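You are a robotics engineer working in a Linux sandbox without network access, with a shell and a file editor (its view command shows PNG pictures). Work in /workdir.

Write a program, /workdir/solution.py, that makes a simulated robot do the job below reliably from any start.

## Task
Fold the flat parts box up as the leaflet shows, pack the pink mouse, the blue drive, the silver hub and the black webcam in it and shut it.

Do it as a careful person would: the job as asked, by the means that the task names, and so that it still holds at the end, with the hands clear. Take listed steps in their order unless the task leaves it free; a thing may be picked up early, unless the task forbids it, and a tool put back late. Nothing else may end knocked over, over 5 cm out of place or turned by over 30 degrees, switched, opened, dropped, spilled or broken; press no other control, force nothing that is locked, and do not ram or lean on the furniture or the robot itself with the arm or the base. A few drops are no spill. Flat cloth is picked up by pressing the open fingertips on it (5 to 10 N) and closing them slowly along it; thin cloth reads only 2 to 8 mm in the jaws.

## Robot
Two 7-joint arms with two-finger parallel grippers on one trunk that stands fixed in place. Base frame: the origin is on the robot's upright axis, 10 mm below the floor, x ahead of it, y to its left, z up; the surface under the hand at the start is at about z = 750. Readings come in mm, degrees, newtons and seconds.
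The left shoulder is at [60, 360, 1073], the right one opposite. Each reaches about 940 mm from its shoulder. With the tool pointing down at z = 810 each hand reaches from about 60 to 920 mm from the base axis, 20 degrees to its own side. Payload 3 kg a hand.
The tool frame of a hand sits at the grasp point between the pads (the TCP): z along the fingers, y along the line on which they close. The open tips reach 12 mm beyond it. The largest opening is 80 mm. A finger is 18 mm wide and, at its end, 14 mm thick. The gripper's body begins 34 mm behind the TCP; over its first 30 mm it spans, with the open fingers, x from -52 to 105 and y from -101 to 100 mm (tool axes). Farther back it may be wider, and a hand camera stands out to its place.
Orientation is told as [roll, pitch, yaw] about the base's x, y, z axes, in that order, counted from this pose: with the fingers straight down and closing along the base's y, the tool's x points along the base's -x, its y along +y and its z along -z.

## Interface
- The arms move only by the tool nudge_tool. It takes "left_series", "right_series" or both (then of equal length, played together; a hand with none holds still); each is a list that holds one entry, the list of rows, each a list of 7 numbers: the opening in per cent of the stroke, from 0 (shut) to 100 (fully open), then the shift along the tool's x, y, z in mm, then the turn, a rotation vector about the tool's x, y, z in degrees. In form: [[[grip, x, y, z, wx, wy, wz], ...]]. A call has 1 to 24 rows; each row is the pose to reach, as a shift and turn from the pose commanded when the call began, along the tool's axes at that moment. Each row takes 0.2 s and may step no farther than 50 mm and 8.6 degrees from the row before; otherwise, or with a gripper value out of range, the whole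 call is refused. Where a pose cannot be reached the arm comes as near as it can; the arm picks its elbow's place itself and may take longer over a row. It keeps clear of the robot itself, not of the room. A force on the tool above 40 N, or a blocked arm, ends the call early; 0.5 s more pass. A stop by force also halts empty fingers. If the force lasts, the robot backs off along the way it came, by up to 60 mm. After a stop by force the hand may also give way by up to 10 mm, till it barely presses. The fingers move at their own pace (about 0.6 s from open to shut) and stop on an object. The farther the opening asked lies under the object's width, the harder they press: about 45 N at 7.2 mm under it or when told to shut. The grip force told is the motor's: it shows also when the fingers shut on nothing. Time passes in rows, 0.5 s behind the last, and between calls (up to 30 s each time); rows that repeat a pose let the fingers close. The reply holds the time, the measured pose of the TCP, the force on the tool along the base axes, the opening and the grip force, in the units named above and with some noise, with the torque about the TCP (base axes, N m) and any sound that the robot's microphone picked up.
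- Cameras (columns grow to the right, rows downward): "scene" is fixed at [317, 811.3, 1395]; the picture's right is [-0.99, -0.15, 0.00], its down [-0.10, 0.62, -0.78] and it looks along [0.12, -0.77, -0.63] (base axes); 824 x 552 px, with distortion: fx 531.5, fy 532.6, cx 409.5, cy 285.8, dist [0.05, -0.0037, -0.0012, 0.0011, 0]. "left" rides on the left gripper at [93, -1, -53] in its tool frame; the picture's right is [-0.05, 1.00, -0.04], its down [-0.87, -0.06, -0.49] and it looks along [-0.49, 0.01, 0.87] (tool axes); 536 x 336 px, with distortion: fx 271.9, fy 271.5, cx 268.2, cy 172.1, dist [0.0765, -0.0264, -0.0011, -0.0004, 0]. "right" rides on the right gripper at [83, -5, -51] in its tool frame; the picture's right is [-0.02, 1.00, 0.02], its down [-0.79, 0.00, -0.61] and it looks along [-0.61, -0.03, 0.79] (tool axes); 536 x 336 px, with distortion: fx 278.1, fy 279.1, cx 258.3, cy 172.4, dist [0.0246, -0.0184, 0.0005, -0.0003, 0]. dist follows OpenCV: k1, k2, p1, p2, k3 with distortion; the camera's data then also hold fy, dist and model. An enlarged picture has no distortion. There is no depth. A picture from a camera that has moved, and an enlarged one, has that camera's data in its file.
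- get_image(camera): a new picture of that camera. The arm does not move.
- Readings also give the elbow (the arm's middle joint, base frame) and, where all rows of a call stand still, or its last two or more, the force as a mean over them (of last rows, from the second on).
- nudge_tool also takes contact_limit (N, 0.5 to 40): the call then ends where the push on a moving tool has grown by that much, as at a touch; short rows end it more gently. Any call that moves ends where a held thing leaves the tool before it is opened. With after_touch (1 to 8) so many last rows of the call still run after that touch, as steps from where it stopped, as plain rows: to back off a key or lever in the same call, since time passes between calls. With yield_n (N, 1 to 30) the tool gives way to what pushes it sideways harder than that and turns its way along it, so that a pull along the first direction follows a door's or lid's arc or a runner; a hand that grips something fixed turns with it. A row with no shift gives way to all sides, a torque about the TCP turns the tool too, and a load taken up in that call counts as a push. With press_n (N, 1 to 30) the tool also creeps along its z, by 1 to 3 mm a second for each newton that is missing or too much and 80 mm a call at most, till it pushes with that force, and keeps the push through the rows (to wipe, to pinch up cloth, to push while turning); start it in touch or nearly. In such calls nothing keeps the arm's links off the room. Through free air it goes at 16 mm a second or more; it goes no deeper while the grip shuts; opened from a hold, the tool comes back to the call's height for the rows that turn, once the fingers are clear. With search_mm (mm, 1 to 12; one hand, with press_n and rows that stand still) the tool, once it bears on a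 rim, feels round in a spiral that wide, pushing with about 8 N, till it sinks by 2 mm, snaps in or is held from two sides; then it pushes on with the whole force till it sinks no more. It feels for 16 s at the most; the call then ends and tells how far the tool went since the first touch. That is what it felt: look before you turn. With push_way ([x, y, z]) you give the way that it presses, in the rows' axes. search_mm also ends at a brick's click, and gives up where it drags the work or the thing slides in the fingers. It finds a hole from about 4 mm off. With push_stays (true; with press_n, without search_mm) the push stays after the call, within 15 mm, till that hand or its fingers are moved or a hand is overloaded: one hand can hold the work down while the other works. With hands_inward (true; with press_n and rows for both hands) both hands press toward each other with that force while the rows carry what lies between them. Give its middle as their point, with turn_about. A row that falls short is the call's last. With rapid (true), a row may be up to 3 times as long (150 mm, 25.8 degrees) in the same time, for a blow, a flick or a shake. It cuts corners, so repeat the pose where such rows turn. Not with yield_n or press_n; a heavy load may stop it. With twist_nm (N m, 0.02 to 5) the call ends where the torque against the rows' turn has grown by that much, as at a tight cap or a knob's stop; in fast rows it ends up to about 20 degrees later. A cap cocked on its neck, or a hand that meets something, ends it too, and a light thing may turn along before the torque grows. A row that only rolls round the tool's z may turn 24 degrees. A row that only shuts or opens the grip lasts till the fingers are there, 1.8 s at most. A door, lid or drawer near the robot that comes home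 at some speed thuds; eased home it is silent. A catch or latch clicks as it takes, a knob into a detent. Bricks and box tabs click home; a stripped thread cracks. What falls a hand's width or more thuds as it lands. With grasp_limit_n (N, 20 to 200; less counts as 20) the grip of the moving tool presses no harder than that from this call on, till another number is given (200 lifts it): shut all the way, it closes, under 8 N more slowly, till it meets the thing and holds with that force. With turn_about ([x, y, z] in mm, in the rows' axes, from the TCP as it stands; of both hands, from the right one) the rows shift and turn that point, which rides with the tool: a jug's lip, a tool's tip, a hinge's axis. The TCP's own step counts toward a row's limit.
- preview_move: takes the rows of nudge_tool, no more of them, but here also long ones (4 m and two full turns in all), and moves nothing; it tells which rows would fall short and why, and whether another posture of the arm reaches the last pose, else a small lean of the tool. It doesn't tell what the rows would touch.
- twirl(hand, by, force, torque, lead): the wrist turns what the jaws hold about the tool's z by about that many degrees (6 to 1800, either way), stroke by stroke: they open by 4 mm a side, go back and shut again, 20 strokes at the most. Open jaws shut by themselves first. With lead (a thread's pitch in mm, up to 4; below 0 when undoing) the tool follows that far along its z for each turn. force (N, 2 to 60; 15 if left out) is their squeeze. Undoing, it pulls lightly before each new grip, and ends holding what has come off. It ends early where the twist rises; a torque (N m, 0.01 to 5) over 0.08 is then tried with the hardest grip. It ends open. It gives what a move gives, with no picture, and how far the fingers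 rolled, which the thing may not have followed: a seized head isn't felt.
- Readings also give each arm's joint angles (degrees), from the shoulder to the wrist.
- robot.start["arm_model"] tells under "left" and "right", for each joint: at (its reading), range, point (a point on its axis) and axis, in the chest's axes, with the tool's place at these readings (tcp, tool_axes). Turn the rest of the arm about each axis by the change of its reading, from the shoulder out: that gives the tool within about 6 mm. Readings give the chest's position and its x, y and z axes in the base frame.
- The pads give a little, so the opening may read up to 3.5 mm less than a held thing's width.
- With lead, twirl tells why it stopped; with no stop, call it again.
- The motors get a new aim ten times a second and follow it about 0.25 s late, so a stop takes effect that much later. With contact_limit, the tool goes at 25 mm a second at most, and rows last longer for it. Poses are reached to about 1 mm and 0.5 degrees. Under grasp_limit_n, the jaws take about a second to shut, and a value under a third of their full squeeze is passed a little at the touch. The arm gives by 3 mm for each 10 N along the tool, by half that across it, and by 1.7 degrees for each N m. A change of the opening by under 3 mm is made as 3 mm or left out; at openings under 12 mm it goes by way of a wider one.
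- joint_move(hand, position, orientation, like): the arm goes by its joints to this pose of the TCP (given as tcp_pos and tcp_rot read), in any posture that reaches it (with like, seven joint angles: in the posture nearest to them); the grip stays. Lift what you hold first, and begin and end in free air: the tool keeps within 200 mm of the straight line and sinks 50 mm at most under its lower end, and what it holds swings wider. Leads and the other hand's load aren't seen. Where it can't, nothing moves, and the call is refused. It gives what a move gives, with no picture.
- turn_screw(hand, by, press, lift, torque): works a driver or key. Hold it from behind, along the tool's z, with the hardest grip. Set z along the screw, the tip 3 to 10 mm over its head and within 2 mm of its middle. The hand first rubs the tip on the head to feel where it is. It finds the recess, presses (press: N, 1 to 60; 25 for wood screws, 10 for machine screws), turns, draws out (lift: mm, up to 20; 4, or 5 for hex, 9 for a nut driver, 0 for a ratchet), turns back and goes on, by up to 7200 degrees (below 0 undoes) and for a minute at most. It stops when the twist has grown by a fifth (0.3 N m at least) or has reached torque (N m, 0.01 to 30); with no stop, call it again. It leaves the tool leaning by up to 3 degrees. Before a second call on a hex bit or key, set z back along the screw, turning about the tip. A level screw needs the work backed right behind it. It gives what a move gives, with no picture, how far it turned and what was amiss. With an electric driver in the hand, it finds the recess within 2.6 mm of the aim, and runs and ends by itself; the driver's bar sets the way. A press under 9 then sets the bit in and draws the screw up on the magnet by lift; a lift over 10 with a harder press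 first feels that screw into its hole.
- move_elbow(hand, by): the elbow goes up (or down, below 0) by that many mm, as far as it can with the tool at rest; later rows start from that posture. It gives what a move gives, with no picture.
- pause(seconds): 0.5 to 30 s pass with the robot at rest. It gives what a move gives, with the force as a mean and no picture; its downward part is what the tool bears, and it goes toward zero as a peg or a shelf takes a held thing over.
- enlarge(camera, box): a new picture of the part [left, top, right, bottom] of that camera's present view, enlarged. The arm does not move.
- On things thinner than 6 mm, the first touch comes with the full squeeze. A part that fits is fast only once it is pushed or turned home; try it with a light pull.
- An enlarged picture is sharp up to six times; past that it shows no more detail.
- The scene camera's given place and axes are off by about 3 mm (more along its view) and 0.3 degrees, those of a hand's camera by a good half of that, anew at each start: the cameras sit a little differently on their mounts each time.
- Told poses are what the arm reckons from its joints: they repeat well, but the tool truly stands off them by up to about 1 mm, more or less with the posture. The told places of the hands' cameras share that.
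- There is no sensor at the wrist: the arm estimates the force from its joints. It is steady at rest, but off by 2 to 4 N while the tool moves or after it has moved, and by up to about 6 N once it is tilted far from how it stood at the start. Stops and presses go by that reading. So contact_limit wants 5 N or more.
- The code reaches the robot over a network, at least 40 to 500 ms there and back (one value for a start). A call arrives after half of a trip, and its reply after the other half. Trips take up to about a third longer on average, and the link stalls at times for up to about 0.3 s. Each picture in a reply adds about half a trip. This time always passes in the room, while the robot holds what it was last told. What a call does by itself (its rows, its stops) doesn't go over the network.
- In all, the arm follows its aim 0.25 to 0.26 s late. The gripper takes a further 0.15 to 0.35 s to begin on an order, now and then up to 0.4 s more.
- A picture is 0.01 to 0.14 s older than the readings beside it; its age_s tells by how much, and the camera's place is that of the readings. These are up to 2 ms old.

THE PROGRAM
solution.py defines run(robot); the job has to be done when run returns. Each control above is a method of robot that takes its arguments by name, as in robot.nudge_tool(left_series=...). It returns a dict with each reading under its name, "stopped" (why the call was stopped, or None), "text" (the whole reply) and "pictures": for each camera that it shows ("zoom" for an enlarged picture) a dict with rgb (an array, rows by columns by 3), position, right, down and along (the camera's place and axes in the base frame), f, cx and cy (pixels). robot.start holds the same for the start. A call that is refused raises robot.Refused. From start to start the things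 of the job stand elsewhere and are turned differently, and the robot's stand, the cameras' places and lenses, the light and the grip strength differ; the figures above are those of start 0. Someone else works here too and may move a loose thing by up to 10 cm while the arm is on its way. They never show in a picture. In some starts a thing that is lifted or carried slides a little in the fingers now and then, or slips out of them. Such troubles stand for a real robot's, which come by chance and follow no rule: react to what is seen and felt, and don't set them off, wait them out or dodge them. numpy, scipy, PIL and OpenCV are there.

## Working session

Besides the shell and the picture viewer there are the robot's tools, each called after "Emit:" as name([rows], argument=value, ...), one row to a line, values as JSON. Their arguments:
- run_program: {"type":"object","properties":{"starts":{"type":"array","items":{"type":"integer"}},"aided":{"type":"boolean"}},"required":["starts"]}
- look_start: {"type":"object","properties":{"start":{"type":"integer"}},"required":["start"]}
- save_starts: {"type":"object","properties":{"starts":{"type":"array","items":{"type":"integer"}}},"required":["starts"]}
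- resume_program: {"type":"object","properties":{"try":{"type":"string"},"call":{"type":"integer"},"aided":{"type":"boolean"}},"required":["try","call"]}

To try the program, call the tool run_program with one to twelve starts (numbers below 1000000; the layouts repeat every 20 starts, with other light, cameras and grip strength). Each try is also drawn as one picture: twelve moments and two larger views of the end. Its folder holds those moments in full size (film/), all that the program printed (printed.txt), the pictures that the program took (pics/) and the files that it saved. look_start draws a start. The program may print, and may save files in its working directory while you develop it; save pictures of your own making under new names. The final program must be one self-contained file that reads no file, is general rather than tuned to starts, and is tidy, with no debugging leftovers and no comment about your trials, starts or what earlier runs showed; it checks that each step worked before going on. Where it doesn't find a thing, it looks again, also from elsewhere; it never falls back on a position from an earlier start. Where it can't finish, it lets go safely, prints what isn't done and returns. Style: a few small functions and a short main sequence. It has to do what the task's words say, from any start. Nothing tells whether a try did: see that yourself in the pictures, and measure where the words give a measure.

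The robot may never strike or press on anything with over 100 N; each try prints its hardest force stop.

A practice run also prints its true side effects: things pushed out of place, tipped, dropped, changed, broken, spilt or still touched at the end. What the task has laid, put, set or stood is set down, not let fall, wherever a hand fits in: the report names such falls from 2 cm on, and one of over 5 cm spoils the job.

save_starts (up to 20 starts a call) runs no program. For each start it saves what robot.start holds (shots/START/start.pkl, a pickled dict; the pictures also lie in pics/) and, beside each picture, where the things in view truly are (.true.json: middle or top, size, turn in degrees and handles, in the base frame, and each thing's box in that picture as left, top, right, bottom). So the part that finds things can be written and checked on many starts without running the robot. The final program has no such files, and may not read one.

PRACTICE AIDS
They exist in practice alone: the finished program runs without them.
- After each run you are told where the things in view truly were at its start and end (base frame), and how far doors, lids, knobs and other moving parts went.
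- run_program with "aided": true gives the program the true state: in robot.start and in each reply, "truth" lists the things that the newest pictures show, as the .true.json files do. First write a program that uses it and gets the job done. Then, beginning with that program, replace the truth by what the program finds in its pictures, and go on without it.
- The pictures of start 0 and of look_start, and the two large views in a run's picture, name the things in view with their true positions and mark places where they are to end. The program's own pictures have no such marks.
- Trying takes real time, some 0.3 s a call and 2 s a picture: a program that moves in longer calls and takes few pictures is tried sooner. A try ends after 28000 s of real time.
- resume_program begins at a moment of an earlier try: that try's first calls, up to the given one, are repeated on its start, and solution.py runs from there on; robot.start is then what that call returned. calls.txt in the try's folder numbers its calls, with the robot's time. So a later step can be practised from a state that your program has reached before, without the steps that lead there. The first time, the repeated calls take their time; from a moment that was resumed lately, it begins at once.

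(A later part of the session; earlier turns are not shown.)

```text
truly, at the start (base frame, mm): flat parts box middle [512.0, 245.0, 739.0], turned -13.0 degrees; flat parts box inside top [512.0, 247.0, 741.0], turned -13.0 degrees; blue drive middle [602.0, -51.0, 746.0], turned 83.0 degrees; silver hub middle [564.0, -283.0, 747.0], turned -108.0 degrees; black webcam middle [495.0, -42.0, 750.0], turned -64.0 degrees; flat parts box right side middle [633.0, 218.0, 739.0], turned to 0.0 degrees (shut 90.0, open 0.0); flat parts box right front ear middle [610.0, 114.0, 739.0], turned to -0.0 degrees (shut 90.0, open 0.0); flat parts box right back ear middle [656.0, 319.0, 739.0], turned to 0.0 degrees (shut 90.0, open 0.0); flat parts box front wall middle [489.0, 143.0, 739.0], turned to -0.0 degrees (shut 90.0, open 0.0); flat parts box wall top middle [484.0, 118.0, 739.0], turned to -0.0 degrees (shut 90.0, open 0.0); flat parts box inner wall middle [478.0, 93.0, 739.0], turned to 0.0 degrees (shut 90.0, open 0.0); flat parts box back wall middle [535.0, 347.0, 739.0], turned to -0.0 degrees (shut 90.0, open 0.0); flat parts box right lid wing middle [669.0, 421.0, 739.0], turned to 0.0 degrees (shut 90.0, open 0.0); flat parts box left side middle [391.0, 272.0, 739.0], turned to -0.0 degrees (shut 90.0, open 0.0); flat parts box left front ear middle [368.0, 168.0, 739.0], turned to -0.0 degrees (shut 90.0, open 0.0); flat parts box lid middle [557.0, 443.0, 739.0], turned to 0.0 degrees (shut 90.0, open 0.0)
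truly, at the end (base frame, mm): flat parts box inside top [545.0, 140.0, 741.0], turned -12.0 degrees; flat parts box back wall middle [562.0, 219.0, 762.0], turned to 87.3 degrees (shut 90.0, open 0.0); flat parts box left lid wing middle [451.0, 163.0, 764.0], turned to 91.3 degrees (shut 90.0, open 0.0); flat parts box left side middle [446.0, 160.0, 762.0], turned to 90.2 degrees (shut 90.0, open 0.0)
truly, parts that move: flat parts box right side turns from 90 (shut) to 0 (open) degrees: 0 at the start, 0 to 162.3 on the way, 90.1 at the end; flat parts box right front ear turns from 90 (shut) to 0 (open) degrees: -0 at the start, -75.6 to 152.5 on the way, 89.6 at the end; flat parts box right back ear turns from 90 (shut) to 0 (open) degrees: 0 at the start, -75.8 to 170 on the way, 89.4 at the end; flat parts box front wall turns from 90 (shut) to 0 (open) degrees: -0 at the start, -0.1 to 90.7 on the way, 89.4 at the end; flat parts box wall top turns from 90 (shut) to 0 (open) degrees: -0 at the start, -0 to 98 on the way, 85.3 at the end; flat parts box inner wall turns from 90 (shut) to 0 (open) degrees: 0 at the start, 0 to 109.9 on the way, 93.8 at the end; flat parts box back wall turns from 90 (shut) to 0 (open) degrees: -0 at the start, -1.4 to 90.6 on the way, 87.3 at the end; flat parts box right lid wing turns from 90 (shut) to 0 (open) degrees: 0 at the start, 0 to 168.7 on the way, 91.9 at the end
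@321 roll_front_w fw=90 iw=99 rfe=90 wt=80 e3 #362 SND heard: click, click 
@603 pack sh esh(-1,-0,0),1,pm(-3,0,-86),bd(-2,4,3),sh>14(-2,-0,1),sh(-2,-0,1),0,pm(-4,1,-86),bd(-2,4,3),sh(-3,2,0) #613 carry slip R(silver hub is not in the fingers) 
@661 shut bw=87 f=84 l=95 e0,shut87+92/1.00 
@721 end

start 146: the program ran to its end; ended at 1199 s after 700 calls; force stops 0; side effects: none; picture: runs/126_start146/film.png
truly, at the start (base frame, mm): flat parts box middle [587.0, 218.0, 747.0], turned -11.0 degrees; pink mouse middle [399.0, -247.0, 760.0], turned 4.0 degrees; flat parts box inside top [587.0, 219.0, 749.0], turned -11.0 degrees; blue drive middle [555.0, -117.0, 754.0], turned -115.0 degrees; silver hub middle [470.0, -36.0, 755.0], turned -119.0 degrees; black webcam middle [652.0, -151.0, 759.0], turned -47.0 degrees; flat parts box back wall middle [608.0, 320.0, 747.0], turned to -0.0 degrees (shut 90.0, open 0.0); flat parts box right back ear middle [729.0, 295.0, 747.0], turned to 0.0 degrees (shut 90.0, open 0.0); flat parts box lid middle [627.0, 417.0, 747.0], turned to 0.0 degrees (shut 90.0, open 0.0); flat parts box left back ear middle [486.0, 344.0, 747.0], turned to 0.0 degrees (shut 90.0, open 0.0); flat parts box right side middle [709.0, 193.0, 747.0], turned to 0.0 degrees (shut 90.0, open 0.0); flat parts box left side middle [465.0, 242.0, 747.0], turned to 0.0 degrees (shut 90.0, open 0.0); flat parts box right lid wing middle [740.0, 397.0, 747.0], turned to 0.0 degrees (shut 90.0, open 0.0); flat parts box front wall middle [567.0, 115.0, 747.0], turned to -0.0 degrees (shut 90.0, open 0.0); flat parts box left lid wing middle [516.0, 442.0, 747.0], turned to 0.0 degrees (shut 90.0, open 0.0); flat parts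 box wall top middle [561.0, 90.0, 747.0], turned to -0.0 degrees (shut 90.0, open 0.0)
truly, at the end (base frame, mm): flat parts box inside top [534.0, 144.0, 749.0], turned -12.0 degrees; flat parts box back wall middle [551.0, 223.0, 770.0], turned to 87.4 degrees (shut 90.0, open 0.0); flat parts box left lid wing middle [440.0, 167.0, 772.0], turned to 92.5 degrees (shut 90.0, open 0.0); flat parts box left side middle [434.0, 163.0, 770.0], turned to 90.4 degrees (shut 90.0, open 0.0)
truly, parts that move: flat parts box back wall turns from 90 (shut) to 0 (open) degrees: -0 at the start, -1.5 to 90.6 on the way, 87.4 at the end; flat parts box right back ear turns from 90 (shut) to 0 (open) degrees: 0 at the start, -74.9 to 171.4 on the way, 89.4 at the end; flat parts box lid turns from 90 (shut) to 0 (open) degrees: 0 at the start, -2.4 to 95.1 on the way, 95.1 at the end; flat parts box left back ear turns from 90 (shut) to 0 (open) degrees: 0 at the start, -71.5 to 150.4 on the way, 89.4 at the end; flat parts box right side turns from 90 (shut) to 0 (open) degrees: 0 at the start, 0 to 162 on the way, 89.8 at the end; flat parts box left side turns from 90 (shut) to 0 (open) degrees: 0 at the start, 0 to 160.3 on the way, 90.4 at the end; flat parts box right lid wing turns from 90 (shut) to 0 (open) degrees: 0 at the start, 0 to 168.3 on the way, 92.1 at the end; flat parts box front wall turns from 90 (shut) to 0 (open) degrees: -0 at the start, -0.1 to 90.8 on the way, 89.4 at the end
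@319 roll_front_w fw=90 iw=100 rfe=90 wt=79 e2 #360 SND heard: click, click 
@639 shut bw=87 f=84 l=95 e2,shut87+92/1.00 
@700 end

start 151: the program ran to its end; ended at 1229 s after 711 calls; force stops 0; side effects: none; picture: runs/126_start151/film.png
truly, at the start (base frame, mm): flat parts box middle [573.0, 190.0, 733.0], turned 10.0 degrees; pink mouse middle [528.0, -129.0, 747.0], turned -86.0 degrees; flat parts box inside top [573.0, 192.0, 735.0], turned 10.0 degrees; blue drive middle [747.0, -191.0, 740.0], turned -134.0 degrees; silver hub middle [471.0, -184.0, 741.0], turned 165.0 degrees; black webcam middle [502.0, -36.0, 744.0], turned -43.0 degrees; flat parts box back wall middle [555.0, 293.0, 733.0], turned to -0.0 degrees (shut 90.0, open 0.0); flat parts box left back ear middle [433.0, 271.0, 733.0], turned to 0.0 degrees (shut 90.0, open 0.0); flat parts box lid middle [538.0, 390.0, 733.0], turned to 0.0 degrees (shut 90.0, open 0.0); flat parts box left side middle [451.0, 168.0, 733.0], turned to 0.0 degrees (shut 90.0, open 0.0); flat parts box right back ear middle [677.0, 313.0, 733.0], turned to 0.0 degrees (shut 90.0, open 0.0); flat parts box left lid wing middle [425.0, 373.0, 733.0], turned to 0.0 degrees (shut 90.0, open 0.0); flat parts box right side middle [695.0, 211.0, 733.0], turned to 0.0 degrees (shut 90.0, open 0.0); flat parts box right lid wing middle [650.0, 413.0, 733.0], turned to 0.0 degrees (shut 90.0, open 0.0); flat parts box front wall middle [591.0, 87.0, 733.0], turned to -0.0 degrees (shut 90.0, open 0.0); flat parts box lid flap middle [521.0, 483.0, 733.0], turned to 0.0 degrees (shut 90.0, open 0.0)
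truly, at the end (base frame, mm): flat parts box inside top [524.0, 147.0, 735.0], turned -4.0 degrees; flat parts box back wall middle [530.0, 228.0, 756.0], turned to 87.4 degrees (shut 90.0, open 0.0)
truly, parts that move: flat parts box back wall turns from 90 (shut) to 0 (open) degrees: -0 at the start, -1.5 to 90.6 on the way, 87.4 at the end; flat parts box left back ear turns from 90 (shut) to 0 (open) degrees: 0 at the start, -70.2 to 151.5 on the way, 89.4 at the end; flat parts box lid turns from 90 (shut) to 0 (open) degrees: 0 at the start, -2.3 to 95.1 on the way, 95.1 at the end; flat parts box left side turns from 90 (shut) to 0 (open) degrees: 0 at the start, 0 to 159.8 on the way, 90 at the end; flat parts box right back ear turns from 90 (shut) to 0 (open) degrees: 0 at the start, -76.5 to 171.4 on the way, 89.4 at the end; flat parts box left lid wing turns from 90 (shut) to 0 (open) degrees: 0 at the start, 0 to 169.5 on the way, 93.4 at the end; flat parts box right side turns from 90 (shut) to 0 (open) degrees: 0 at the start, 0 to 162.1 on the way, 90.2 at the end; flat parts box right lid wing turns from 90 (shut) to 0 (open) degrees: 0 at the start, 0 to 170.9 on the way, 92.4 at the end
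@313 roll_front_w fw=89 iw=99 rfe=90 wt=80 e2 #352 SND heard: click, click 
@386 raise_back_w bw=27 e3,1,2 #398 raise_bac slip R 
@651 shut bw=87 f=84 l=95 e1,shut87+92/1.00 
@711 end

start 155: the program ran to its end; ended at 1512 s after 755 calls; force stops 0; side effects: none; picture: runs/126_start155/film.png
truly, at the start (base frame, mm): flat parts box middle [583.0, 200.0, 748.0], turned 56.0 degrees; pink mouse middle [664.0, -153.0, 760.0], turned 27.0 degrees; flat parts box inside top [581.0, 201.0, 749.0], turned 56.0 degrees; blue drive middle [748.0, -90.0, 755.0], turned -114.0 degrees; silver hub middle [642.0, -46.0, 756.0], turned 67.0 degrees; black webcam middle [508.0, -176.0, 759.0], turned 42.0 degrees; flat parts box back wall middle [497.0, 259.0, 748.0], turned to -0.0 degrees (shut 90.0, open 0.0); flat parts box left side middle [513.0, 97.0, 748.0], turned to 0.0 degrees (shut 90.0, open 0.0); flat parts box left back ear middle [427.0, 156.0, 748.0], turned to 0.0 degrees (shut 90.0, open 0.0); flat parts box front wall middle [669.0, 141.0, 748.0], turned to -0.0 degrees (shut 90.0, open 0.0); flat parts box lid middle [415.0, 315.0, 748.0], turned to -0.0 degrees (shut 90.0, open 0.0); flat parts box left front ear middle [601.0, 37.0, 748.0], turned to 0.0 degrees (shut 90.0, open 0.0); flat parts box left lid wing middle [348.0, 222.0, 748.0], turned to 0.0 degrees (shut 90.0, open 0.0); flat parts box right side middle [653.0, 302.0, 748.0], turned to -0.0 degrees (shut 90.0, open 0.0); flat parts box right back ear middle [567.0, 361.0, 748.0], turned to 0.0 degrees (shut 90.0, open 0.0); flat parts box wall top middle [690.0, 126.0, 748.0], turned to -0.0 degrees (shut 90.0, open 0.0)
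truly, at the end (base frame, mm): flat parts box inside top [561.0, 133.0, 749.0], turned -7.0 degrees; flat parts box back wall middle [571.0, 213.0, 770.0], turned to 87.4 degrees (shut 90.0, open 0.0)
truly, parts that move: flat parts box back wall turns from 90 (shut) to 0 (open) degrees: -0 at the start, -1.4 to 90.6 on the way, 87.4 at the end; flat parts box left side turns from 90 (shut) to 0 (open) degrees: 0 at the start, 0 to 160.2 on the way, 90.5 at the end; flat parts box left back ear turns from 90 (shut) to 0 (open) degrees: 0 at the start, -71.4 to 149.9 on the way, 89.4 at the end; flat parts box front wall turns from 90 (shut) to 0 (open) degrees: -0 at the start, -0.1 to 90.8 on the way, 89.4 at the end; flat parts box lid turns from 90 (shut) to 0 (open) degrees: -0 at the start, -2.5 to 95.1 on the way, 95.1 at the end; flat parts box left front ear turns from 90 (shut) to 0 (open) degrees: 0 at the start, -67.5 to 169.8 on the way, 89.6 at the end; flat parts box left lid wing turns from 90 (shut) to 0 (open) degrees: 0 at the start, 0 to 171.8 on the way, 95.8 at the end; flat parts box right side turns from 90 (shut) to 0 (open) degrees: -0 at the start, -0 to 161.8 on the way, 90.2 at the end
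@315 roll_front_w fw=90 iw=100 rfe=90 wt=79 e1 #347 rock_home slip #357 SND heard: click, click 
@580 pack bd ebd(-2,-1,0),1,pm(-0,0,-90),bd>62(-3,11,0),1,pm(-0,0,87),bd>17(-3,0,1),bd(-3,0,1),1,pm(-2,1,-84),bd>7(3,-5,2) #590 carry slip R(blue drive is not in the fingers) #607 drag_clea touch R(no hand finds room) 
@638 pack sh esh(1,-2,2),1,pm(-2,1,-84),bd(3,-5,2),sh>23(-1,-3,-2),sh(1,-2,-2),1,pm(-2,1,-84),bd(3,-5,2),sh>10(-7,5,2) #648 carry slip R(silver hub is not in the fingers) 
@695 shut bw=87 f=84 lbe=89 l=95 e0,shut87+92/1.00 
@755 end

start 157: the program ran to its end; ended at 1310 s after 742 calls; force stops 1, the hardest at 40 N; side effects: none; picture: runs/126_start157/film.png
truly, at the start (base frame, mm): flat parts box middle [518.0, 16.0, 740.0], turned -23.0 degrees; pink mouse middle [631.0, -185.0, 754.0], turned 101.0 degrees; flat parts box inside top [519.0, 18.0, 742.0], turned -23.0 degrees; blue drive middle [373.0, -175.0, 747.0], turned -147.0 degrees; silver hub middle [588.0, -366.0, 747.0], turned -155.0 degrees; black webcam middle [405.0, -311.0, 752.0], turned -49.0 degrees; flat parts box back wall middle [558.0, 113.0, 740.0], turned to -0.0 degrees (shut 90.0, open 0.0); flat parts box right side middle [633.0, -32.0, 740.0], turned to 0.0 degrees (shut 90.0, open 0.0); flat parts box front wall middle [478.0, -80.0, 740.0], turned to -0.0 degrees (shut 90.0, open 0.0); flat parts box right back ear middle [673.0, 64.0, 740.0], turned to 0.0 degrees (shut 90.0, open 0.0); flat parts box wall top middle [468.0, -104.0, 740.0], turned to -0.0 degrees (shut 90.0, open 0.0); flat parts box left side middle [404.0, 64.0, 740.0], turned to 0.0 degrees (shut 90.0, open 0.0); flat parts box right front ear middle [591.0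, -130.0, 740.0], turned to -0.0 degrees (shut 90.0, open 0.0); flat parts box inner wall middle [458.0, -127.0, 740.0], turned to 0.0 degrees (shut 90.0, open 0.0); flat parts box left back ear middle [444.0, 160.0, 740.0], turned to 0.0 degrees (shut 90.0, open 0.0); flat parts box lid middle [597.0, 204.0, 740.0], turned to 0.0 degrees (shut 90.0, open 0.0)
truly, at the end (base frame, mm): flat parts box inside top [540.0, 137.0, 742.0], turned -11.0 degrees; flat parts box back wall middle [556.0, 216.0, 763.0], turned to 87.4 degrees (shut 90.0, open 0.0); flat parts box left lid wing middle [447.0, 159.0, 765.0], turned to 92.5 degrees (shut 90.0, open 0.0)
truly, parts that move: flat parts box back wall turns from 90 (shut) to 0 (open) degrees: -0 at the start, -1.5 to 90.6 on the way, 87.4 at the end; flat parts box right side turns from 90 (shut) to 0 (open) degrees: 0 at the start, 0 to 161.6 on the way, 90.2 at the end; flat parts box front wall turns from 90 (shut) to 0 (open) degrees: -0 at the start, -0.1 to 90.6 on the way, 89.4 at the end; flat parts box right back ear turns from 90 (shut) to 0 (open) degrees: 0 at the start, -72 to 168.6 on the way, 89.4 at the end; flat parts box wall top turns from 90 (shut) to 0 (open) degrees: -0 at the start, -0 to 98.3 on the way, 85.8 at the end; flat parts box left side turns from 90 (shut) to 0 (open) degrees: 0 at the start, 0 to 158 on the way, 90 at the end; flat parts box right front ear turns from 90 (shut) to 0 (open) degrees: -0 at the start, -71.8 to 152.1 on the way, 89.6 at the end; flat parts box inner wall turns from 90 (shut) to 0 (open) degrees: 0 at the start, 0 to 106.7 on the way, 93.3 at the end
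@150 flatten_side ls lbe=-31 lfe=-31 ls=91 e1,1lbe+31,2 #173 flatten_s 40 N  R 
@362 roll_front_w fw=89 iw=99 rfe=90 wt=80 e1 #401 SND heard: click, click 
@577 fold_wing lw lw=94 e3,3 #597 fold_wing slip 
@682 shut bw=87 f=84 lbe=89 l=95 e1,shut87+92/1.00 
@742 end

start 159: the program ran to its end; ended at 1349 s after 693 calls; force stops 0; side effects: none; picture: runs/126_start159/film.png
truly, at the start (base frame, mm): flat parts box middle [489.0, 233.0, 746.0], turned -5.0 degrees; pink mouse middle [491.0, -108.0, 761.0], turned -3.0 degrees; flat parts box inside top [489.0, 235.0, 748.0], turned -5.0 degrees; blue drive middle [434.0, 4.0, 753.0], turned -40.0 degrees; silver hub middle [394.0, -79.0, 753.0], turned -39.0 degrees; black webcam middle [662.0, -43.0, 758.0], turned -126.0 degrees; flat parts box back wall middle [498.0, 337.0, 746.0], turned to -0.0 degrees (shut 90.0, open 0.0); flat parts box lid middle [507.0, 436.0, 746.0], turned to 0.0 degrees (shut 90.0, open 0.0); flat parts box right lid wing middle [621.0, 428.0, 746.0], turned to 0.0 degrees (shut 90.0, open 0.0); flat parts box right back ear middle [622.0, 325.0, 746.0], turned to 0.0 degrees (shut 90.0, open 0.0); flat parts box lid flap middle [516.0, 530.0, 746.0], turned to 0.0 degrees (shut 90.0, open 0.0); flat parts box left lid wing middle [394.0, 449.0, 746.0], turned to 0.0 degrees (shut 90.0, open 0.0); flat parts box right side middle [613.0, 222.0, 746.0], turned to 0.0 degrees (shut 90.0, open 0.0); flat parts box left back ear middle [375.0, 347.0, 746.0], turned to 0.0 degrees (shut 90.0, open 0.0); box leaflet middle [830.0, 300.0, 878.0], turned -91.0 degrees; flat parts box left side middle [365.0, 244.0, 746.0], turned to 0.0 degrees (shut 90.0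, open 0.0)
truly, at the end (base frame, mm): flat parts box inside top [506.0, 152.0, 748.0], turned -5.0 degrees; flat parts box back wall middle [513.0, 233.0, 769.0], turned to 87.4 degrees (shut 90.0, open 0.0); flat parts box lid middle [506.0, 158.0, 788.0], turned to 95.1 degrees (shut 90.0, open 0.0); flat parts box left lid wing middle [411.0, 165.0, 771.0], turned to 93.7 degrees (shut 90.0, open 0.0); flat parts box left side middle [405.0, 160.0, 769.0], turned to 90.5 degrees (shut 90.0, open 0.0)
truly, parts that move: flat parts box back wall turns from 90 (shut) to 0 (open) degrees: -0 at the start, -1.5 to 90.6 on the way, 87.4 at the end; flat parts box lid turns from 90 (shut) to 0 (open) degrees: 0 at the start, -2.2 to 95.1 on the way, 95.1 at the end; flat parts box right lid wing turns from 90 (shut) to 0 (open) degrees: 0 at the start, 0 to 169.6 on the way, 94.5 at the end; flat parts box right back ear turns from 90 (shut) to 0 (open) degrees: 0 at the start, -78.8 to 169.5 on the way, 89.4 at the end; flat parts box lid flap turns from 90 (shut) to 0 (open) degrees: 0 at the start, -0.3 to 103.2 on the way, 84.5 at the end; flat parts box left lid wing turns from 90 (shut) to 0 (open) degrees: 0 at the start, 0 to 167.2 on the way, 93.7 at the end; flat parts box right side turns from 90 (shut) to 0 (open) degrees: 0 at the start, 0 to 162.5 on the way, 90.2 at the end; flat parts box left back ear turns from 90 (shut) to 0 (open) degrees: 0 at the start, -71.7 to 150 on the way, 89.4 at the end
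@30 raise_left_s ls=68 e1,2 #39 descend touch 
@315 roll_front_w fw=90 iw=100 rfe=90 wt=79 e1 #356 SND heard: click, click 
@632 shut bw=87 f=84 l=95 e0,shut87+92/1.00 
@693 end

start 150: the program ran to its end; ended at 1441 s after 698 calls; force stops 0; side effects: none; picture: runs/126_start150/film.png
truly, at the start (base frame, mm): flat parts box middle [521.0, 248.0, 749.0], turned 30.0 degrees; pink mouse middle [505.0, -234.0, 763.0], turned -170.0 degrees; flat parts box inside top [520.0, 249.0, 751.0], turned 30.0 degrees; blue drive middle [659.0, -190.0, 756.0], turned -14.0 degrees; silver hub middle [554.0, -19.0, 757.0], turned 27.0 degrees; black webcam middle [678.0, 35.0, 762.0], turned -118.0 degrees; flat parts box right side middle [628.0, 311.0, 749.0], turned to 0.0 degrees (shut 90.0, open 0.0); flat parts box front wall middle [574.0, 158.0, 749.0], turned to -0.0 degrees (shut 90.0, open 0.0); flat parts box right front ear middle [682.0, 219.0, 749.0], turned to -0.0 degrees (shut 90.0, open 0.0); flat parts box wall top middle [587.0, 136.0, 749.0], turned to -0.0 degrees (shut 90.0, open 0.0); flat parts box back wall middle [468.0, 338.0, 749.0], turned to -0.0 degrees (shut 90.0, open 0.0); flat parts box inner wall middle [600.0, 114.0, 749.0], turned to 0.0 degrees (shut 90.0, open 0.0); flat parts box right back ear middle [575.0, 400.0, 749.0], turned to 0.0 degrees (shut 90.0, open 0.0); flat parts box left side middle [414.0, 185.0, 749.0], turned to 0.0 degrees (shut 90.0, open 0.0); flat parts box left front ear middle [468.0, 93.0, 749.0], turned to -0.0 degrees (shut 90.0, open 0.0); flat parts box left back ear middle [362.0, 274.0, 749.0], turned to 0.0 degrees (shut 90.0, open 0.0)
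truly, at the end (base frame, mm): flat parts box inside top [529.0, 151.0, 751.0], turned -12.0 degrees; flat parts box back wall middle [546.0, 230.0, 772.0], turned to 87.4 degrees (shut 90.0, open 0.0); flat parts box left lid wing middle [437.0, 174.0, 774.0], turned to 96.2 degrees (shut 90.0, open 0.0); flat parts box left side middle [430.0, 171.0, 772.0], turned to 90.6 degrees (shut 90.0, open 0.0)
truly, parts that move: flat parts box right side turns from 90 (shut) to 0 (open) degrees: 0 at the start, 0 to 161.7 on the way, 90 at the end; flat parts box front wall turns from 90 (shut) to 0 (open) degrees: -0 at the start, -0.3 to 90.8 on the way, 89.4 at the end; flat parts box right front ear turns from 90 (shut) to 0 (open) degrees: -0 at the start, -75.8 to 151.4 on the way, 89.6 at the end; flat parts box wall top turns from 90 (shut) to 0 (open) degrees: -0 at the start, -0 to 98.3 on the way, 86.4 at the end; flat parts box back wall turns from 90 (shut) to 0 (open) degrees: -0 at the start, -1.3 to 90.6 on the way, 87.4 at the end; flat parts box inner wall turns from 90 (shut) to 0 (open) degrees: 0 at the start, 0 to 110.1 on the way, 92.7 at the end; flat parts box right back ear turns from 90 (shut) to 0 (open) degrees: 0 at the start, -76.3 to 171.9 on the way, 89.4 at the end; flat parts box left side turns from 90 (shut) to 0 (open) degrees: 0 at the start, 0 to 160.2 on the way, 90.6 at the end
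@319 roll_front_w fw=90 iw=99 rfe=90 wt=80 e1 #358 SND heard: click, click 
@637 shut bw=87 f=84 lbe=89 l=95 e1,shut87+92/1.00 
@698 end

start 154: the program ran to its end; ended at 1306 s after 701 calls; force stops 0; side effects: none; picture: runs/126_start154/film.png
truly, at the start (base frame, mm): flat parts box middle [458.0, 160.0, 745.0], turned -8.0 degrees; pink mouse middle [379.0, -285.0, 759.0], turned -151.0 degrees; flat parts box inside top [459.0, 162.0, 746.0], turned -8.0 degrees; blue drive middle [465.0, -179.0, 752.0], turned 73.0 degrees; silver hub middle [340.0, -162.0, 752.0], turned 83.0 degrees; black webcam middle [654.0, -156.0, 756.0], turned 142.0 degrees; box leaflet middle [772.0, 241.0, 876.0], turned -85.0 degrees; flat parts box right side middle [581.0, 143.0, 745.0], turned to 0.0 degrees (shut 90.0, open 0.0); flat parts box right back ear middle [596.0, 246.0, 745.0], turned to 0.0 degrees (shut 90.0, open 0.0); flat parts box right front ear middle [566.0, 37.0, 745.0], turned to -0.0 degrees (shut 90.0, open 0.0); flat parts box back wall middle [473.0, 264.0, 745.0], turned to -0.0 degrees (shut 90.0, open 0.0); flat parts box right lid wing middle [600.0, 349.0, 745.0], turned to 0.0 degrees (shut 90.0, open 0.0); flat parts box front wall middle [444.0, 57.0, 745.0], turned to -0.0 degrees (shut 90.0, open 0.0); flat parts box wall top middle [440.0, 31.0, 745.0], turned to -0.0 degrees (shut 90.0, open 0.0); flat parts box lid middle [487.0, 362.0, 745.0], turned to 0.0 degrees (shut 90.0, open 0.0); flat parts box inner wall middle [437.0, 6.0, 745.0], turned to 0.0 degrees (shut 90.0, open 0.0)
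truly, at the end (base frame, mm): flat parts box inside top [439.0, 288.0, 746.0], turned -8.0 degrees; flat parts box back wall middle [450.0, 369.0, 768.0], turned to 87.4 degrees (shut 90.0, open 0.0); flat parts box lid middle [440.0, 294.0, 787.0], turned to 95.1 degrees (shut 90.0, open 0.0); flat parts box left lid wing middle [344.0, 304.0, 769.0], turned to 92.0 degrees (shut 90.0, open 0.0); flat parts box left side middle [338.0, 300.0, 768.0], turned to 90.3 degrees (shut 90.0, open 0.0); flat parts box right side middle [539.0, 273.0, 768.0], turned to 90.3 degrees (shut 90.0, open 0.0); flat parts box wall top middle [428.0, 209.0, 790.0], turned to 86.6 degrees (shut 90.0, open 0.0); flat parts box lid flap middle [430.0, 217.0, 765.0], turned to 84.4 degrees (shut 90.0, open 0.0); flat parts box inner wall middle [429.0, 213.0, 768.0], turned to 92.5 degrees (shut 90.0, open 0.0); flat parts box front wall middle [428.0, 206.0, 768.0], turned to 89.4 degrees (shut 90.0, open 0.0)
truly, parts that move: flat parts box right side turns from 90 (shut) to 0 (open) degrees: 0 at the start, 0 to 161.9 on the way, 90.3 at the end; flat parts box right back ear turns from 90 (shut) to 0 (open) degrees: 0 at the start, -73.6 to 168.3 on the way, 89.4 at the end; flat parts box right front ear turns from 90 (shut) to 0 (open) degrees: -0 at the start, -73.4 to 151.7 on the way, 89.6 at the end; flat parts box back wall turns from 90 (shut) to 0 (open) degrees: -0 at the start, -1.5 to 90.6 on the way, 87.4 at the end; flat parts box right lid wing turns from 90 (shut) to 0 (open) degrees: 0 at the start, 0 to 171 on the way, 94.2 at the end; flat parts box front wall turns from 90 (shut) to 0 (open) degrees: -0 at the start, -0.2 to 90.7 on the way, 89.4 at the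 end; flat parts box wall top turns from 90 (shut) to 0 (open) degrees: -0 at the start, -0 to 98.3 on the way, 86.6 at the end; flat parts box lid turns from 90 (shut) to 0 (open) degrees: 0 at the start, -2.3 to 95.1 on the way, 95.1 at the end
@322 roll_front_w fw=89 iw=98 rfe=90 wt=82 e2 #361 SND heard: click, click 
@641 shut bw=87 f=84 l=95 e0,shut87+92/1.00 
@701 end

start 152: the program ran to its end; ended at 1065 s after 579 calls; force stops 0; side effects: none; picture: runs/126_start152/film.png
truly, at the start (base frame, mm): flat parts box middle [391.0, 219.0, 740.0], turned 3.0 degrees; pink mouse middle [449.0, -101.0, 755.0], turned -125.0 degrees; flat parts box inside top [391.0, 221.0, 741.0], turned 3.0 degrees; blue drive middle [458.0, -7.0, 747.0], turned -22.0 degrees; silver hub middle [618.0, -48.0, 747.0], turned -4.0 degrees; black webcam middle [589.0, 109.0, 752.0], turned 20.0 degrees; flat parts box right back ear middle [510.0, 328.0, 740.0], turned to 0.0 degrees (shut 90.0, open 0.0); box leaflet middle [767.0, 303.0, 871.0], turned -76.0 degrees; flat parts box right lid wing middle [495.0, 430.0, 740.0], turned to 0.0 degrees (shut 90.0, open 0.0); flat parts box right side middle [515.0, 225.0, 740.0], turned to 0.0 degrees (shut 90.0, open 0.0); flat parts box back wall middle [386.0, 323.0, 740.0], turned to -0.0 degrees (shut 90.0, open 0.0); flat parts box lid middle [381.0, 422.0, 740.0], turned to 0.0 degrees (shut 90.0, open 0.0); flat parts box lid flap middle [377.0, 516.0, 740.0], turned to 0.0 degrees (shut 90.0, open 0.0); flat parts box right front ear middle [520.0, 118.0, 740.0], turned to -0.0 degrees (shut 90.0, open 0.0); flat parts box inner wall middle [398.0, 64.0, 740.0], turned to 0.0 degrees (shut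 90.0, open 0.0); flat parts box left lid wing middle [267.0, 420.0, 740.0], turned to 0.0 degrees (shut 90.0, open 0.0)
truly, at the end (base frame, mm): flat parts box middle [422.0, 359.0, 740.0], turned -3.0 degrees; pink mouse middle [449.0, -101.0, 755.0], turned -125.0 degrees; flat parts box inside top [423.0, 361.0, 741.0], turned -3.0 degrees; blue drive middle [458.0, -7.0, 747.0], turned -22.0 degrees; silver hub middle [618.0, -48.0, 747.0], turned -4.0 degrees; black webcam middle [591.0, 108.0, 752.0], turned 20.0 degrees; flat parts box wall top middle [418.0, 281.0, 785.0], turned to 82.6 degrees (shut 90.0, open 0.0); flat parts box inner wall middle [418.0, 285.0, 764.0], turned to 96.4 degrees (shut 90.0, open 0.0); flat parts box front wall middle [418.0, 278.0, 763.0], turned to 89.4 degrees (shut 90.0, open 0.0); flat parts box lid flap middle [438.0, 640.0, 801.0], turned to 56.0 degrees (shut 90.0, open 0.0); flat parts box lid middle [433.0, 559.0, 767.0], turned to -1.2 degrees (shut 90.0, open 0.0); flat parts box right side middle [524.0, 354.0, 763.0], turned to 90.5 degrees (shut 90.0, open 0.0); flat parts box left side middle [321.0, 365.0, 763.0], turned to 90.2 degrees (shut 90.0, open 0.0); flat parts box right lid wing middle [543.0, 554.0, 779.0], turned to 40.2 degrees (shut 90.0, open 0.0); flat parts box left lid wing middle [323.0, 565.0, 779.0], turned to 40.7 degrees (shut 90.0, open 0.0); flat parts box right back ear middle [503.0, 434.0, 762.0], turned to 88.2 degrees (shut 90.0, open 0.0)
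truly, parts that move: flat parts box right back ear turns from 90 (shut) to 0 (open) degrees: 0 at the start, -77.6 to 170.6 on the way, 88.2 at the end; flat parts box right lid wing turns from 90 (shut) to 0 (open) degrees: 0 at the start, 0 to 69.1 on the way, 40.2 at the end; flat parts box right side turns from 90 (shut) to 0 (open) degrees: 0 at the start, 0 to 162.3 on the way, 90.5 at the end; flat parts box back wall turns from 90 (shut) to 0 (open) degrees: -0 at the start, -1.4 to 83.1 on the way, 14.2 at the end; flat parts box lid turns from 90 (shut) to 0 (open) degrees: 0 at the start, -2.3 to 2.9 on the way, -1.2 at the end; flat parts box lid flap turns from 90 (shut) to 0 (open) degrees: 0 at the start, 0 to 82.4 on the way, 56 at the end; flat parts box right front ear turns from 90 (shut) to 0 (open) degrees: -0 at the start, -77.2 to 150.2 on the way, 89.6 at the end; flat parts box inner wall turns from 90 (shut) to 0 (open) degrees: 0 at the start, 0 to 109.2 on the way, 96.4 at the end
@308 roll_front_w fw=90 iw=99 rfe=90 wt=80 e2 #348 SND heard: click, click 
@464 bend_panel f bw=14 f=56 iw=96 wt=83 e2,3,3,3 R(ound no way there; nothing moved) R(the flap is not in the fingers) R(the flap is not in the fingers) R(the flap is not in the fingers) FAIL the flap is not in the fingers
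@579 end
```

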